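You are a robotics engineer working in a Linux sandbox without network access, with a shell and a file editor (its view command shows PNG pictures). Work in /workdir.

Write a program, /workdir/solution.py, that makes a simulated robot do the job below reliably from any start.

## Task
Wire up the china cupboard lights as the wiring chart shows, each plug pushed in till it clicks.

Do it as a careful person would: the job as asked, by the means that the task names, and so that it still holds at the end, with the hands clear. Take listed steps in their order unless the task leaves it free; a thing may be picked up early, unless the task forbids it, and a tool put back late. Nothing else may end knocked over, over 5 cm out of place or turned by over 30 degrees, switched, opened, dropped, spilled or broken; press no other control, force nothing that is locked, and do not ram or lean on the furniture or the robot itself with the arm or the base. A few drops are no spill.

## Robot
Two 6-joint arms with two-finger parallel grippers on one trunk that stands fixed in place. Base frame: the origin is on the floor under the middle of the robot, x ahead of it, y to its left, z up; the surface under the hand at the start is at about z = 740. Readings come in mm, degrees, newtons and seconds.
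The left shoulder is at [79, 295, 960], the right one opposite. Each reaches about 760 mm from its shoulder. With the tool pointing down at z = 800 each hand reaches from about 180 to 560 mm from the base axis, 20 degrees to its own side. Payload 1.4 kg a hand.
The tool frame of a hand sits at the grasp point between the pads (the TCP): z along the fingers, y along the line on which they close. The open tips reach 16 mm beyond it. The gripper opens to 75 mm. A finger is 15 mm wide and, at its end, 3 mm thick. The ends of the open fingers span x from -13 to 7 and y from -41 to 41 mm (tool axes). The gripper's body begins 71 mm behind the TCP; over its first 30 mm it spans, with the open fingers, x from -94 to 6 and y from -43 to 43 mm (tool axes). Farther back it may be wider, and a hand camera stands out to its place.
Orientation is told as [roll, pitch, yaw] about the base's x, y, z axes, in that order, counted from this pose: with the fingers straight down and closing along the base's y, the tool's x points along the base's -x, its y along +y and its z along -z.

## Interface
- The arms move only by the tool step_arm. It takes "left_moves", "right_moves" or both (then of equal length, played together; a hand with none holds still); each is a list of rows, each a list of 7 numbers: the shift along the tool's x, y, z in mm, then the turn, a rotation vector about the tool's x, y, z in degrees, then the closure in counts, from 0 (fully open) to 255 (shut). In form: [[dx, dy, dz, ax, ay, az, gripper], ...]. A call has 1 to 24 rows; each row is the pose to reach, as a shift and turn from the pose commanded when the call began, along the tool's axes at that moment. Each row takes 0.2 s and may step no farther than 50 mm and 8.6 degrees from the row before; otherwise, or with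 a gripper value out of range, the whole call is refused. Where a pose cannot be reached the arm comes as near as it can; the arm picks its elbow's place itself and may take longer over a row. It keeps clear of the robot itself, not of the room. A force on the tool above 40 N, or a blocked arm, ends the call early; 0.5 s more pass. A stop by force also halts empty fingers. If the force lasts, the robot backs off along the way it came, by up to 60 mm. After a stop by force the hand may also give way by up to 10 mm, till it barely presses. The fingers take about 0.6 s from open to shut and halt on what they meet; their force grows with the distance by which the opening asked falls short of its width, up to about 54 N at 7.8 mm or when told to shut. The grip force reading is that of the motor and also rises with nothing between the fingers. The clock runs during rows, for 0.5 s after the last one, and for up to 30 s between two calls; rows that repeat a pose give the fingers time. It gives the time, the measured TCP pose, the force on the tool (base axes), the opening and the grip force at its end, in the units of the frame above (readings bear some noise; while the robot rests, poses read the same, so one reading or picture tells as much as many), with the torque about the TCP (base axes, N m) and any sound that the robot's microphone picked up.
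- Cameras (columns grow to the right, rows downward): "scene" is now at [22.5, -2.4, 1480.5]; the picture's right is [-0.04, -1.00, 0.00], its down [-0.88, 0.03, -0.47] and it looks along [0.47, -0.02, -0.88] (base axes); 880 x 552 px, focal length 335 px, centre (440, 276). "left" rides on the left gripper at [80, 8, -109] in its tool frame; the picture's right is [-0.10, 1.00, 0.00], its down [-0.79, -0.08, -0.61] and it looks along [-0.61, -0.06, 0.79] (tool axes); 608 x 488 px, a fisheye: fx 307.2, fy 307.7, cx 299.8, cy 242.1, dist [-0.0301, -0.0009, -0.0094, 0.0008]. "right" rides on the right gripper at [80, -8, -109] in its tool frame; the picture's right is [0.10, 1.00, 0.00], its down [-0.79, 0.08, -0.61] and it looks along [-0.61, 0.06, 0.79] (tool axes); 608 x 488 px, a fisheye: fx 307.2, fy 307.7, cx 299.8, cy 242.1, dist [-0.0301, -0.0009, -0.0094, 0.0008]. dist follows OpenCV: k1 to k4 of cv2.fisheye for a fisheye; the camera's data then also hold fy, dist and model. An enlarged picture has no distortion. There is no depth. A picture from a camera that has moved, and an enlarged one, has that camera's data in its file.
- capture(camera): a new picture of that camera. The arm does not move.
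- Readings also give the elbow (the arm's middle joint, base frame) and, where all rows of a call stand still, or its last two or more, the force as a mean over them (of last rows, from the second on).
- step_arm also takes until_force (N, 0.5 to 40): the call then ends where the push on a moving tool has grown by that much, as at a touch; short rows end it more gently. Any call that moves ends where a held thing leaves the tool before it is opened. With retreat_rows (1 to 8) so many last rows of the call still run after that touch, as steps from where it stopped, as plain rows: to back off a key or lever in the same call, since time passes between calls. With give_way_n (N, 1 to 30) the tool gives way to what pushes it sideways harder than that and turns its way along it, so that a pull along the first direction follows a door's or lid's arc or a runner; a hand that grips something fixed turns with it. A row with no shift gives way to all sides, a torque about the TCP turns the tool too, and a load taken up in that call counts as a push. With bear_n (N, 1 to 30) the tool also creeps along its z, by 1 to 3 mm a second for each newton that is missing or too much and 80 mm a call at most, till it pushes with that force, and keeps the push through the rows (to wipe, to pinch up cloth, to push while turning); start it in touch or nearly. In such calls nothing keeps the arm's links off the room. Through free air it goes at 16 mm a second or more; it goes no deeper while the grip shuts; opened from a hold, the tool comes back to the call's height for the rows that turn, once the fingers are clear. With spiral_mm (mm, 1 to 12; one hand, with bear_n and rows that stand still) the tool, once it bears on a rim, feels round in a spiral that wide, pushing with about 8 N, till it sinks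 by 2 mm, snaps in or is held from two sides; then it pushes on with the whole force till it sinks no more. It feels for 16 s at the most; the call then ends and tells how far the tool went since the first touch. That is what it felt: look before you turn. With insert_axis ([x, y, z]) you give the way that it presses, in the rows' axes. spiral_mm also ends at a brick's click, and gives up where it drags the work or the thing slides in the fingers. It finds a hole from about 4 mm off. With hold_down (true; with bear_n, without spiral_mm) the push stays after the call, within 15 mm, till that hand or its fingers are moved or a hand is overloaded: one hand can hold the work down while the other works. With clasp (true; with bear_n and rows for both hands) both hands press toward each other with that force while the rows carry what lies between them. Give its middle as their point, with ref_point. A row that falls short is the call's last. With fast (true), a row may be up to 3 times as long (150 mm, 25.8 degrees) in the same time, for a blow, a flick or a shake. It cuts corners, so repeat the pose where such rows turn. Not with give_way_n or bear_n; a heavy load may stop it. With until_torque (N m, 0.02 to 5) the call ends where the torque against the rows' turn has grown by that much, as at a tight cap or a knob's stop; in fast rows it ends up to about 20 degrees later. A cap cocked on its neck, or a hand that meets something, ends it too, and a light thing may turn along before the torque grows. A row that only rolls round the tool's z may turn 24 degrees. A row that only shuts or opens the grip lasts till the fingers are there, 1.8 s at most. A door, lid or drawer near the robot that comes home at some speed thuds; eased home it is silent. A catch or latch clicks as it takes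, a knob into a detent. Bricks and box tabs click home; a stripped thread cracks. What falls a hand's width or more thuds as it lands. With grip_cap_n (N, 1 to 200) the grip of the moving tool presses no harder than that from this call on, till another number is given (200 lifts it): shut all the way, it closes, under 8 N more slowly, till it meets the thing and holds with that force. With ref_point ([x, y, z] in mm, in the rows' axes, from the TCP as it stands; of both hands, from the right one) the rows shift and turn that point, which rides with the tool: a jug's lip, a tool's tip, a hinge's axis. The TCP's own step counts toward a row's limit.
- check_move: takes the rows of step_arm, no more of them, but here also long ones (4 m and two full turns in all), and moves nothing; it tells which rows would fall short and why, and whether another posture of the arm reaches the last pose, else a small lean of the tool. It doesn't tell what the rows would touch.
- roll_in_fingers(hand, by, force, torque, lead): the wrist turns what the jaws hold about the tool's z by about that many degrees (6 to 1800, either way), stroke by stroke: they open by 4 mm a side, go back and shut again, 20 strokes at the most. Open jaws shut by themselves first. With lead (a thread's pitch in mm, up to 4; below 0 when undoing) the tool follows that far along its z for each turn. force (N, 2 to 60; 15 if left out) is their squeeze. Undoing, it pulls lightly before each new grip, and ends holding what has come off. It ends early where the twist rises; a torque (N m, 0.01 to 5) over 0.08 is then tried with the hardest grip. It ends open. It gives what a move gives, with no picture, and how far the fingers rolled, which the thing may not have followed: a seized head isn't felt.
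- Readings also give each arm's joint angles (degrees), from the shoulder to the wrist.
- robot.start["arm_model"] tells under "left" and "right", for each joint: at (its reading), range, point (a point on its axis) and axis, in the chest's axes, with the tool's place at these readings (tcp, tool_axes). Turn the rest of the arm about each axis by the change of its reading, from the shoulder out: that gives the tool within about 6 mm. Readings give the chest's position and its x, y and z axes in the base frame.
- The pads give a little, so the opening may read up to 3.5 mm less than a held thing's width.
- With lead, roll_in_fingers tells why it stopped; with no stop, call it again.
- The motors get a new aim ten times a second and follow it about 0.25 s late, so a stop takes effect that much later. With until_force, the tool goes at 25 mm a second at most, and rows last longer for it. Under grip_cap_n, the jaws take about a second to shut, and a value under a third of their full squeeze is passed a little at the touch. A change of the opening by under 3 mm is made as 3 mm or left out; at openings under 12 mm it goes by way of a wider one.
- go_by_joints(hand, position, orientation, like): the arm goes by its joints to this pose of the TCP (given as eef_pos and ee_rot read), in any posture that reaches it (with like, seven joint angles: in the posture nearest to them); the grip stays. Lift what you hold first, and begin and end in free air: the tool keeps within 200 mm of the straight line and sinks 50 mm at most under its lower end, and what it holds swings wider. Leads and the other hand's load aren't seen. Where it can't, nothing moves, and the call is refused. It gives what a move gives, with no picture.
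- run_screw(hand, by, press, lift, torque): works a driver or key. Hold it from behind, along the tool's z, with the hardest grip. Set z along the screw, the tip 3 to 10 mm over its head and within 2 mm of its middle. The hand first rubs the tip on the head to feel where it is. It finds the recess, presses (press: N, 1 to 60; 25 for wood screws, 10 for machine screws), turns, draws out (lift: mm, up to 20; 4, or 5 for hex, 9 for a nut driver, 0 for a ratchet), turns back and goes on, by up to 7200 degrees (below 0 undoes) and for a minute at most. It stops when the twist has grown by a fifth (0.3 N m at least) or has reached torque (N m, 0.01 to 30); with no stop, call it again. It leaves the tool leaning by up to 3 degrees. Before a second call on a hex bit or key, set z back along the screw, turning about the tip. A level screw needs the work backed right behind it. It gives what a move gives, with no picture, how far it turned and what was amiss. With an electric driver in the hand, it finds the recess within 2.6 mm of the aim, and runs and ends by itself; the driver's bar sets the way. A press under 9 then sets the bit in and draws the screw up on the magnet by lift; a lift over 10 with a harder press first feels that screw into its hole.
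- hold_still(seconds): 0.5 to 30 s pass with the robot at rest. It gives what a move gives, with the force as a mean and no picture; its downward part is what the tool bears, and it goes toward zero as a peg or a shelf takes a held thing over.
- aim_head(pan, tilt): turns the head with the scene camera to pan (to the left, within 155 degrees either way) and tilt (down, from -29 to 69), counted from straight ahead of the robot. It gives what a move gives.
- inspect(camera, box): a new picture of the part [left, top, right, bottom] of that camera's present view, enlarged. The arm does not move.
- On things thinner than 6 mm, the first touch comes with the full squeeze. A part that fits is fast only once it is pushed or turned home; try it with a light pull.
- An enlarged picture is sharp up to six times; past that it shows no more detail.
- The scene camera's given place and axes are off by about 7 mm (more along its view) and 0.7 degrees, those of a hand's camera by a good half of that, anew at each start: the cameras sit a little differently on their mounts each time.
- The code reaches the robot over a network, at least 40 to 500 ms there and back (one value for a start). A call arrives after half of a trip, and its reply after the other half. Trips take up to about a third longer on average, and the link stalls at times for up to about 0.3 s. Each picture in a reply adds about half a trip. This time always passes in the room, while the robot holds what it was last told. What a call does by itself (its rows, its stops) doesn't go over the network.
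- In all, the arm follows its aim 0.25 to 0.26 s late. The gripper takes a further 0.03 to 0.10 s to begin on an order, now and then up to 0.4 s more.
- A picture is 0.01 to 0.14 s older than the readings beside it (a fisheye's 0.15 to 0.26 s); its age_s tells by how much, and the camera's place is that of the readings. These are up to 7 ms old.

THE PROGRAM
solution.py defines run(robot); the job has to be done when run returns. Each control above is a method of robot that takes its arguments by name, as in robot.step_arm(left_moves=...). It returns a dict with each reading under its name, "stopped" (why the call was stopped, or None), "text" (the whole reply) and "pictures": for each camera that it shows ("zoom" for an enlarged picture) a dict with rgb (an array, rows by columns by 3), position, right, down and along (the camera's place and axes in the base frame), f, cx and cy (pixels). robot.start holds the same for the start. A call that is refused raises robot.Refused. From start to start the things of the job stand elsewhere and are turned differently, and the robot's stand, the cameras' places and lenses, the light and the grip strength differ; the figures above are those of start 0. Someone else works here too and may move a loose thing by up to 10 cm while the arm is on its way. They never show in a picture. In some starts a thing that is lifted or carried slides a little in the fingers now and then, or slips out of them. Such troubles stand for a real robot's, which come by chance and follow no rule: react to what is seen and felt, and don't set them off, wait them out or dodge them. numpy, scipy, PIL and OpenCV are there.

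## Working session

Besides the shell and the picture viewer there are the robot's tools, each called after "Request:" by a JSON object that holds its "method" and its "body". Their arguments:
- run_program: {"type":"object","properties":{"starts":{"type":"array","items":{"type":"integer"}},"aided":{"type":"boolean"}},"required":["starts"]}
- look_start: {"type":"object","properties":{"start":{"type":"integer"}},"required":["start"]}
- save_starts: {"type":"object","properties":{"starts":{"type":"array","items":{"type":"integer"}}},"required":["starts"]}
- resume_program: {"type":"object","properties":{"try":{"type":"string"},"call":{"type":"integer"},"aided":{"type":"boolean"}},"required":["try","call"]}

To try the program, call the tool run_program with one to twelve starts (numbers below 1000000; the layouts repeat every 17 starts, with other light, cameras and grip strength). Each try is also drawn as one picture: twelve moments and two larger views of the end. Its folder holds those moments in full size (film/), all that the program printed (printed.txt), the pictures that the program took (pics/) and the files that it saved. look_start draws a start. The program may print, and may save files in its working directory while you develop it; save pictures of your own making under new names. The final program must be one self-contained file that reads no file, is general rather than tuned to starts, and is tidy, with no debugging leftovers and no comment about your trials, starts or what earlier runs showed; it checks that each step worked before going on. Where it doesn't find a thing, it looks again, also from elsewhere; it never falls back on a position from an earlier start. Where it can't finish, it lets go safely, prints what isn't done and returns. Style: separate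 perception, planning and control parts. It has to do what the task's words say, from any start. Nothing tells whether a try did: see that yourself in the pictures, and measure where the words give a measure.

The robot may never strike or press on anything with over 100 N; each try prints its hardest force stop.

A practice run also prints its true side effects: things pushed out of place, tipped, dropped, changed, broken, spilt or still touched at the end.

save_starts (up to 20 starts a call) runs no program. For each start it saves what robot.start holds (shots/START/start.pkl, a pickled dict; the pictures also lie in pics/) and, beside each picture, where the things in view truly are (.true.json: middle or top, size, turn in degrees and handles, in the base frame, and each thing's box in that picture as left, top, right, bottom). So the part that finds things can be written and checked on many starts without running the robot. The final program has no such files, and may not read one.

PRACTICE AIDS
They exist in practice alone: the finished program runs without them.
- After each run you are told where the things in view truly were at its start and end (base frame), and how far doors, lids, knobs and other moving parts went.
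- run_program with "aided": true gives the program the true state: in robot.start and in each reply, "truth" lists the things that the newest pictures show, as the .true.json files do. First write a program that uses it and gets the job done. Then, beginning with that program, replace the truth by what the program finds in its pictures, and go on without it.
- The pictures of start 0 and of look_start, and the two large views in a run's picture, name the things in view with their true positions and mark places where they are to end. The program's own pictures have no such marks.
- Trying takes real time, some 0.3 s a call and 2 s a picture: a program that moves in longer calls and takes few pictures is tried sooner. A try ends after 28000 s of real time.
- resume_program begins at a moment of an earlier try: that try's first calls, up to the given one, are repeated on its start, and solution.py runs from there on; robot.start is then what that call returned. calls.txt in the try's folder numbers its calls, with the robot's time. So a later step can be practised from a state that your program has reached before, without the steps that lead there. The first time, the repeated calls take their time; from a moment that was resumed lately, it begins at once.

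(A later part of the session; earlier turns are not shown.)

```bash
cd /workdir && cat parts/h_kin.py parts/i_plan.py parts/j_layout.py
```

```text
# ======================================================================================
# Planning: what an arm can reach, and how it yields
# ======================================================================================

JOINT_STIFFNESS = np.array([80.0, 80.0, 80.0, 10.0, 10.0, 10.0])  # N m a radian, from the shoulder to the wrist
WRIST_TORQUE = 5.0  # N m that a wrist joint has left for pushing


class Kinematics:
    """One arm's joints, from the robot's own model of them; poses are in the base frame."""

    def __init__(self, model, chest):
        self.moving = [k for k, axis in enumerate(model["axis"]) if np.any(axis)]
        self.home = np.array(model["at"], float)[self.moving]
        self.limits = np.array(model["range"], float)[self.moving].T
        self.points = chest(np.array(model["point"])[self.moving])
        self.axes = unit(np.array(model["axis"])[self.moving]) @ chest.R.T
        self.tool = chest @ Pose(model["tcp"], Rotation.from_matrix(np.array(model["tool_axes"]).T).as_matrix())

    def forward(self, angles):
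        """The tool's pose, and its Jacobian in mm and radians for each radian of the joints."""
        moved, axes, points = Pose(np.zeros(3), np.eye(3)), [], []
        for point, axis, R in zip(self.points, self.axes, turn(self.axes * (angles - self.home)[:, None])):
            axes.append(moved.R @ axis)
            points.append(moved(point))
            moved = moved @ Pose(point - R @ point, R)
        tool = moved @ self.tool
        return tool, np.hstack([np.cross(axes, tool.p - np.array(points)), axes]).T

    def solve(self, pose, angles=None, margin=3.0):
        """Joint angles for a pose, at least margin inside their limits; None if there are none."""
        angles, weights = self.home if angles is None else angles, np.repeat([1.0, 150.0], 3)
        least = np.inf
        for attempt in range(40):
            tool, jacobian = self.forward(angles)
            miss = weights * np.r_[pose.p - tool.p, np.radians(turn_vector(pose.R @ tool.R.T))]
            size = np.linalg.norm(miss)
            if size < 0.1:
                return angles
            if attempt > 12 and size > 0.97 * least:
                break
            least, jacobian = min(least, size), weights[:, None] * jacobian
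            change = np.degrees(np.linalg.solve(jacobian.T @ jacobian + 30 * np.eye(6), jacobian.T @ miss))
            angles = np.clip(angles + change * min(1, 20 / np.abs(change).max()),
                             self.limits[0] + margin, self.limits[1] - margin)
        return None

    def torques(self, angles, force, point):
        """The joint torques with which a point of the tool, given in its own axes, pushes with a force."""
        tool, jacobian = self.forward(angles)
        return jacobian.T @ np.r_[force, np.cross(tool.R @ point, force)] / 1000

    def most_push(self, angles, direction, point):
        return WRIST_TORQUE / np.abs(self.torques(angles, direction, point)[3:]).max()

    def displacement(self, angles, change):
        """How the tool moves in the base frame when the joints change by so much."""
        return self.forward(angles + change)[0] @ self.forward(angles)[0].inverse()

    def leaning(self, pose, force, point, near):
        """The command that leaves the soft joints at this pose while a point of the tool pushes with a force."""
        angles = self.solve(pose, near, 0.0)
        angles = near if angles is None else angles
        return self.displacement(angles, np.degrees(self.torques(angles, force, point) / JOINT_STIFFNESS)) @ pose


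def pose_error(a, b):
    return np.r_[a.p - b.p, turn_vector(a.R @ b.R.T)]


class Calibration:
    """Learns how an arm's readings differ from its true pose in the row frame.

    A Kalman filter holds an offset for each joint and a shift and turn of the row.  What these leave
    unexplained of the last sighting is play in the joints, and holds only until the arm moves far.
    """

    def __init__(self, kinematics, row):
        self.kinematics, self.row = kinematics, row
        self.state, self.play = np.zeros(12), np.zeros(6)
        self.cover = np.diag(np.array([1.5, 1.5, 1.5, 2.5, 2.5, 2.5, 15, 10, 8, 0.3, 0.3, 0.7]) ** 2)

    def frame(self, state):
        return Pose(state[6:9], turn(state[9:])) @ self.row.inverse()

    def explained(self, reading, angles, state):
        return self.frame(state) @ self.kinematics.displacement(angles, state[:6]) @ reading

    def true_pose(self, reading, angles):
        pose = self.explained(reading, angles, self.state)
        return Pose(pose.p + self.play[:3], turn(self.play[3:]) @ pose.R)

    def in_base(self, pose):
        return self.frame(self.state).inverse() @ Pose(pose.p - self.play[:3], turn(-self.play[3:]) @ pose.R)

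    def as_read(self, pose, angles):
        """What the readings say when the tool truly is at this pose, with the joints near these angles."""
        return self.kinematics.displacement(angles, self.state[:6]).inverse() @ self.in_base(pose)

    def learn(self, reading, angles, pose, cover):
        expected = self.explained(reading, angles, self.state)
        jacobian = np.stack([pose_error(self.explained(reading, angles, self.state + step), expected) / 0.01
                             for step in 0.01 * np.eye(12)], axis=1)
        play = np.diag(np.repeat([1.5, 0.4], 3) ** 2)
        weighed = np.linalg.inv(jacobian @ self.cover @ jacobian.T + play + cover)
        gain, miss = self.cover @ jacobian.T @ weighed, pose_error(pose, expected)
        self.state, self.cover = self.state + gain @ miss, self.cover - gain @ jacobian @ self.cover
        self.play = play @ np.linalg.solve(play + cover, pose_error(pose, self.explained(reading, angles, self.state)))


# ======================================================================================
# Planning: grasps, and room for the hand
# ======================================================================================

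WORK_PITCH = -36.0  # the fingers lean toward the units, so that the gripper's body and camera both stay clear
LEVEL = Pose(np.zeros(3), tool_rotation(0, WORK_PITCH, 0))  # the tool, in axes that are level when it plugs in
TIP_DROP = 16.8  # from the TCP down to the lowest corner of a finger
USUAL_HOLD = np.array([11.0, 0.0, PLUG_RADIUS - TIP_DROP, 0.0, 0.0])  # a held plug's state, in the level axes
HOVER = 70.0
ROLLS = (0, 10, -10, 20, -20, 30, -30, 38, -38, 45, -45)
MOST_PUSH = 33.0
FINGER_EDGE = [(10, -57, 26), (8, -10, 8), (6.5, 16, 3), (-5.5, 16, 3), (-20, -2.5, 6), (-30, -17.5, 11),
               (-45, -34, 17), (-60, -47, 23), (-84, -56, 26)]  # x, z and thickness round a finger's outline

Grip = namedtuple("Grip", "pitch swing cost")  # swing: the hand's yaw less the plug's
PLUGGING_GRIPS = [Grip(WORK_PITCH, swing, cost) for swing, cost in ((0, 0), (12, 8), (-12, 8), (24, 20), (-24, 20))]
TURNING_GRIPS = [Grip(pitch, swing, 10 + swing / 12 + (pitch - WORK_PITCH) / 3)
                 for swing in (0, 180) for pitch in (WORK_PITCH, -18.0, 0.0) if (pitch, swing) != (WORK_PITCH, 0)]


def grasp_pose(middle, yaw, grip):
    """The tool's pose with its fingertips on the table, either side of a plug that lies there."""
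    pad = 2 + 4 * grip.pitch / WORK_PITCH
    place = middle - (USUAL_HOLD[0] - 6) * heading(yaw) - pad * heading(yaw + grip.swing)
    return Pose([*place[:2], TIP_DROP], tool_rotation(0, grip.pitch, yaw + grip.swing))


def tip_in_tool(state):
    """The pose of a held plug's pin tip on the tool, x along the plug."""
    R = turn(state[4] * Z) @ turn(-state[3] * Y)
    return LEVEL.inverse() @ Pose(state[:3] + PLUG_NOSE * R[:, 0], R)


def plugging_pose(socket, state, gap, roll):
    """The tool's pose that puts a held plug's tip straight in front of a socket, the hand rolled about the plug."""
    return Pose(SOCKETS[socket] - gap * X, turn(roll * X)) @ tip_in_tool(state).inverse()


@lru_cache(maxsize=None)
def hand_points(opening):
    edge = np.vstack([np.linspace(a, b, 6) for a, b in zip(FINGER_EDGE, FINGER_EDGE[1:])])
    fingers = [(x, side * (opening / 2 + share * thick), z) for x, z, thick in edge for side in (-1, 1) for share in (0, 1)]
    palm = itertools.product(np.linspace(-96, 12, 6), np.linspace(-52, 52, 5), (-62, -110))
    camera = itertools.product((40, 72, 104), (-22, 0, 22), (-104, -136))
    return np.array([*fingers, *palm, *camera])


def clearance(pose, opening, filled=()):
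    """The least distance from the hand to the units and to the plugs in these sockets."""
    points = pose(hand_points(opening))
    boxes = [((0, u.middle - u.width / 2, 0), (UNIT_DEPTH, u.middle + u.width / 2, UNIT_HEIGHT)) for u in UNITS.values()]
    boxes += [((6, u.middle - 32, 0), (UNIT_DEPTH, u.middle + 32, LAMP_HEIGHT)) for u in UNITS.values() if u.name == "LIGHT"]
    boxes += [(SOCKETS[s] - [PLUG_LENGTH + SLEEVE_LENGTH, PLUG_RADIUS, PLUG_RADIUS], SOCKETS[s] + [0, PLUG_RADIUS, PLUG_RADIUS])
              for s in filled]
    low, high = np.array(boxes, float).transpose(1, 0, 2)[:, :, None]
    return float(np.linalg.norm(np.maximum(np.maximum(low - points, points - high), 0), axis=2).min())


def can_plug(arm, socket, state, roll, filled):
    return (clearance(plugging_pose(socket, state, -PIN_LENGTH, roll), 20, filled) > 2
            and arm.reaches(plugging_pose(socket, state, -PIN_LENGTH - 5, roll))
            and arm.reaches(plugging_pose(socket, state, 40, roll).shifted(40 * Z)))


def choose_roll(arm, socket, state, filled):
    """The least that the hand has to lean sideways to put a plug in a socket; None if it cannot."""
    return next((roll for roll in ROLLS if can_plug(arm, socket, state, roll, filled)), None)


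def finger_clutter(view, plug, grip, opening):
    """How much of other plugs and cords lies where the fingers come down and close, from 0 to 1."""
    along, aside = np.meshgrid(np.arange(-14.0, 7), np.arange(9.5, opening / 2 + 5))
    ahead = heading(plug.yaw)
    strips = [view.at(view.things, plug.middle + along[..., None] * ahead + side * aside[..., None] * np.cross(Z, ahead))
              for side in (-1, 1)]
    return min(1.0, sum(strip.sum() for strip in strips) / 120)


def choose_opening(view, plug, grip):
    """The opening to come down with, and the clutter that it meets."""
    needed = PLUG_LENGTH * abs(np.sin(np.radians(grip.swing)))
    options = [(finger_clutter(view, plug, grip, opening + needed), opening + needed) for opening in (30, 25, 21)]
    clutter, opening = min(options, key=lambda option: option[0] - 0.008 * option[1])
    return round(opening), clutter


# ======================================================================================
# Planning: laying the leads out, each in front of its sockets
# ======================================================================================
# A lead is moved by lifting it at the middle of its cord.  It hangs clear of the others, and when
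# it is lowered with a backward sweep it lies in a U with both plugs pointing at the units.

PLACES = sorted({link.place for link in WIRING} | {490, 320, 165, -5, -185, -345, -415})
LOOP_HALF_WIDTH, CORD_OPENING = 70.0, 28.0
HANG_HEIGHT, HANG_LEAN = 230.0, 30.0
RISING_PATH = ((0, 0), (0.2, 45), (0.6, 100), (1, 150), (1, HANG_HEIGHT))  # the share of the way across, and z
LAYING_PATH = ((-125, HANG_HEIGHT), (-125, 150), (-160, 105), (-190, 50), (-200, 15), (-222, 6))  # x and z
CORD_PITCHES = (0.0, -15.0)

Lift = namedtuple("Lift", "arm lead place rising crossing laying")


def cord_pose(place, pitch, yaw, lean=0.0):
    """The tool's pose with the fingers' lowest corner at this place; aloft it leans forward, to reach farther."""
    R = turn(-(lean + (HANG_LEAN - lean) * place[2] / HANG_HEIGHT) * Y) @ tool_rotation(0, pitch, yaw)
    return Pose(place - R @ [6.5 * (pitch < 0), 0, 16], R)


def laying_path(y, pitch, yaw, lean=0.0):
    return [cord_pose(np.array([x, y, z], float), pitch, yaw, lean) for x, z in LAYING_PATH]


def hanging_point(lead):
    """Where to hold a lifted lead: over a cord that is looped through it, which then drops out between its plugs."""
    outline = lead.line.astype(np.float32)
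    for other, _ in lead.covers:
        inside = [point for point in other.line if cv2.pointPolygonTest(outline, point, False) > 0]
        if inside and any(over is lead for over, _ in other.covers):
            return np.r_[inside[len(inside) // 2], 0.0]
    return np.r_[lead.line.mean(axis=0), 0.0]


def rising_path(place, target, pitch, yaw):
    """It starts leaning back a little, so that a finger beyond the table's edge does not catch on it."""
    swing = np.copysign(90, yaw) - yaw
    return [cord_pose(place + share * (target - place) + z * Z, pitch, yaw + swing * z / HANG_HEIGHT, -4.0)
            for share, z in RISING_PATH]


def lies_ready(lead, place, slack):
    left, right = sorted(lead.plugs, key=lambda plug: -plug.middle[1])
    misses = [abs((left.middle[1] + right.middle[1]) / 2 - place) / 20, abs(left.middle[1] - right.middle[1] - 55) / 28]
    misses += [max(abs(plug.middle[0] + 100) / 40, abs(plug.yaw) / 20) for plug in lead.plugs]
    return max(misses) < slack


def crowding(place, low, high):
    """The cost of laying a lead at a place beside one that takes up the row from low to high."""
    return (max(0.0, min(place + LOOP_HALF_WIDTH - low, high - place + LOOP_HALF_WIDTH)) / 28) ** 2


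class Layout:
    """Finds the fewest lifts that bring a loose lead to the place of every open link."""

    def __init__(self, arms):
        self.lifts, self.failures = [], []
        self.ways = list(itertools.product(arms, CORD_PITCHES))
        self.layings = [[self._layings(arm, pitch, place) for place in PLACES] for arm, pitch in self.ways]
        self.laying_costs = np.array([[1 - pitch / 100 if paths else np.inf for paths in row]
                                      for row, (_, pitch) in zip(self.layings, self.ways)])
        self.retaking_costs = np.array([[0 if any(all(arm.reaches(laying_path(place + k, pitch, yaw + k)[-1]) for k in (-10, 10))
                                                  for yaw in paths) else np.inf for place, paths in zip(PLACES, row)]
                                        for row, (arm, pitch) in zip(self.layings, self.ways)])

    @staticmethod
    def _layings(arm, pitch, place):
        """The paths by which an arm can lay a lead at a place, for each way round of the hand."""
        paths = {}
        for lean, yaw in itertools.product((0, -20), (90, -90)):
            path = laying_path(place, pitch, yaw, lean)
            if yaw not in paths and all(map(arm.reaches, [path[0], path[2], path[-1]])):
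                paths[yaw] = path
        return paths

    def _hold(self, survey, lead, arm, pitch):
        """The cheapest way for an arm to pick a lead up, as (cost, path)."""
        line, target, options = lead.line, hanging_point(lead), []
        others = np.vstack([line[:90], line[-90:]] + [other.line for other in survey.leads if other is not lead])
        for offset in range(-48, 49, 8):
            k = len(line) // 2 + offset
            room = np.linalg.norm(others - line[k], axis=1).min()
            tried = sum(0.4 + (lift.arm is arm) for lift in self.failures if np.linalg.norm(lift.rising[0].p[:2] - line[k]) < 14)
            cost = (offset / 30) ** 2 + 3 * ramp(-room, -24, -6) + tried
            options += [(cost, k, wrap(yaw_of(line[k + 12] - line[k - 12]) + half)) for half in (0, 180)]
        for cost, k, yaw in sorted(options):
            path = rising_path(np.r_[line[k], 0.0], target, pitch, yaw)
            if all(map(arm.reaches, path[::2])) and clearance(path[0], CORD_OPENING, survey.filled) > 8:
                return cost, path
        return np.inf, None

    def _search(self, survey, leads, links, holds):
        """The first lift of the cheapest plan, as the lead's and the place's index; None if it needs none.

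        The table of costs to go has an axis for each lead: its places, and last the lead as it lies now.
        """
        def along(k, values):
            return np.reshape(values, [-1 if j == k else 1 for j in range(len(leads))]).astype(np.float32)

        def pinning(lead, over, reach):
            depth = min(lead.span[1] - over.span[0], over.span[1] - lead.span[0])
            return (1.5 - reach / 160) * min(depth / 45, 1) ** 2 * unmoved.get(over, 1)

        to_go, now = np.zeros((len(PLACES) + 1,) * len(leads), np.float32), (-1,) * len(leads)
        for link in links:
            slack = 1 + 0.3 * sum(lift.place == link.place for lift in self.lifts)
            there = sum(along(k, [place == link.place for place in PLACES] + [lies_ready(lead, link.place, slack)])
                        for k, lead in enumerate(leads) if lead.colour == link.colour)
            to_go += 12 * (there == 0)
        unmoved = {lead: along(k, [0] * len(PLACES) + [1]) for k, lead in enumerate(leads)}
        spans = [[(place - LOOP_HALF_WIDTH, place + LOOP_HALF_WIDTH) for place in PLACES] + [lead.span] for lead in leads]
        steps = {}
        for k, lead in enumerate(leads):
            pinned = unmoved[lead] * sum(pinning(lead, *cover) for cover in lead.covers)
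            taking = np.c_[self.retaking_costs, [cost for cost, _ in holds[k]]]
            for p, place in enumerate(PLACES):
                beside = [along(j, [crowding(place, *ends) for ends in spans[j]]) for j in range(len(leads)) if j != k]
                beside += [min(crowding(place, *other.span), 3) for other in survey.leads if other not in leads]
                carrying = (taking + self.laying_costs[:, [p]]).min(axis=0)
                carrying[-1] += sum(1.5 for lift in self.lifts if lift.place == place and lift.lead.colour == lead.colour
                                    and abs(np.mean(lift.lead.span) - np.mean(lead.span)) < 40)
                steps[k, p] = along(k, carrying) + pinned + pinned ** 2, sum(beside)
        stay = to_go[now]
        for _ in range(7):
            for (k, p), (carrying, landing) in steps.items():
                np.minimum(to_go, carrying + (landing + to_go.take([p], axis=k)), out=to_go)
        totals = {(k, p): (carrying + landing + to_go.take([p], axis=k))[now] for (k, p), (carrying, landing) in steps.items()}
        best = min(totals, key=totals.get, default=None)
        return best if best and totals[best] < stay else None

    def next_lift(self, survey):
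        """The next lift to make; None if all lies ready or no lift helps."""
        leads = [lead for lead in survey.leads if not lead.sockets and lead.cord.cost < UNTRACED]
        links = []
        for link in WIRING:
            spare = sum(lead.colour == link.colour for lead in leads) - sum(other.colour == link.colour for other in links)
            if spare and not set(link.sockets) & set(survey.filled):
                links.append(link)
        holds = [[self._hold(survey, lead, *way) for way in self.ways] for lead in leads]
        first = self._search(survey, leads, links, holds)
        if first is None:
            return None
        k, p = first
        way = np.argmin([cost for cost, _ in holds[k]] + self.laying_costs[:, p])
        (arm, pitch), rising, paths = self.ways[way], holds[k][way][1], self.layings[way][p]
        yaw = np.copysign(90, -rising[-1].R[1, 0])
        final = yaw if yaw in paths else -yaw
        halfway = np.array([LAYING_PATH[0][0], (rising[-1].p[1] + PLACES[p]) / 2, HANG_HEIGHT])
        crossing = [cord_pose(halfway, pitch, (yaw + final) / 2), paths[final][0]]
        self.lifts.append(Lift(arm, leads[k], PLACES[p], rising, crossing, paths[final][1:]))
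        return self.lifts[-1]
```

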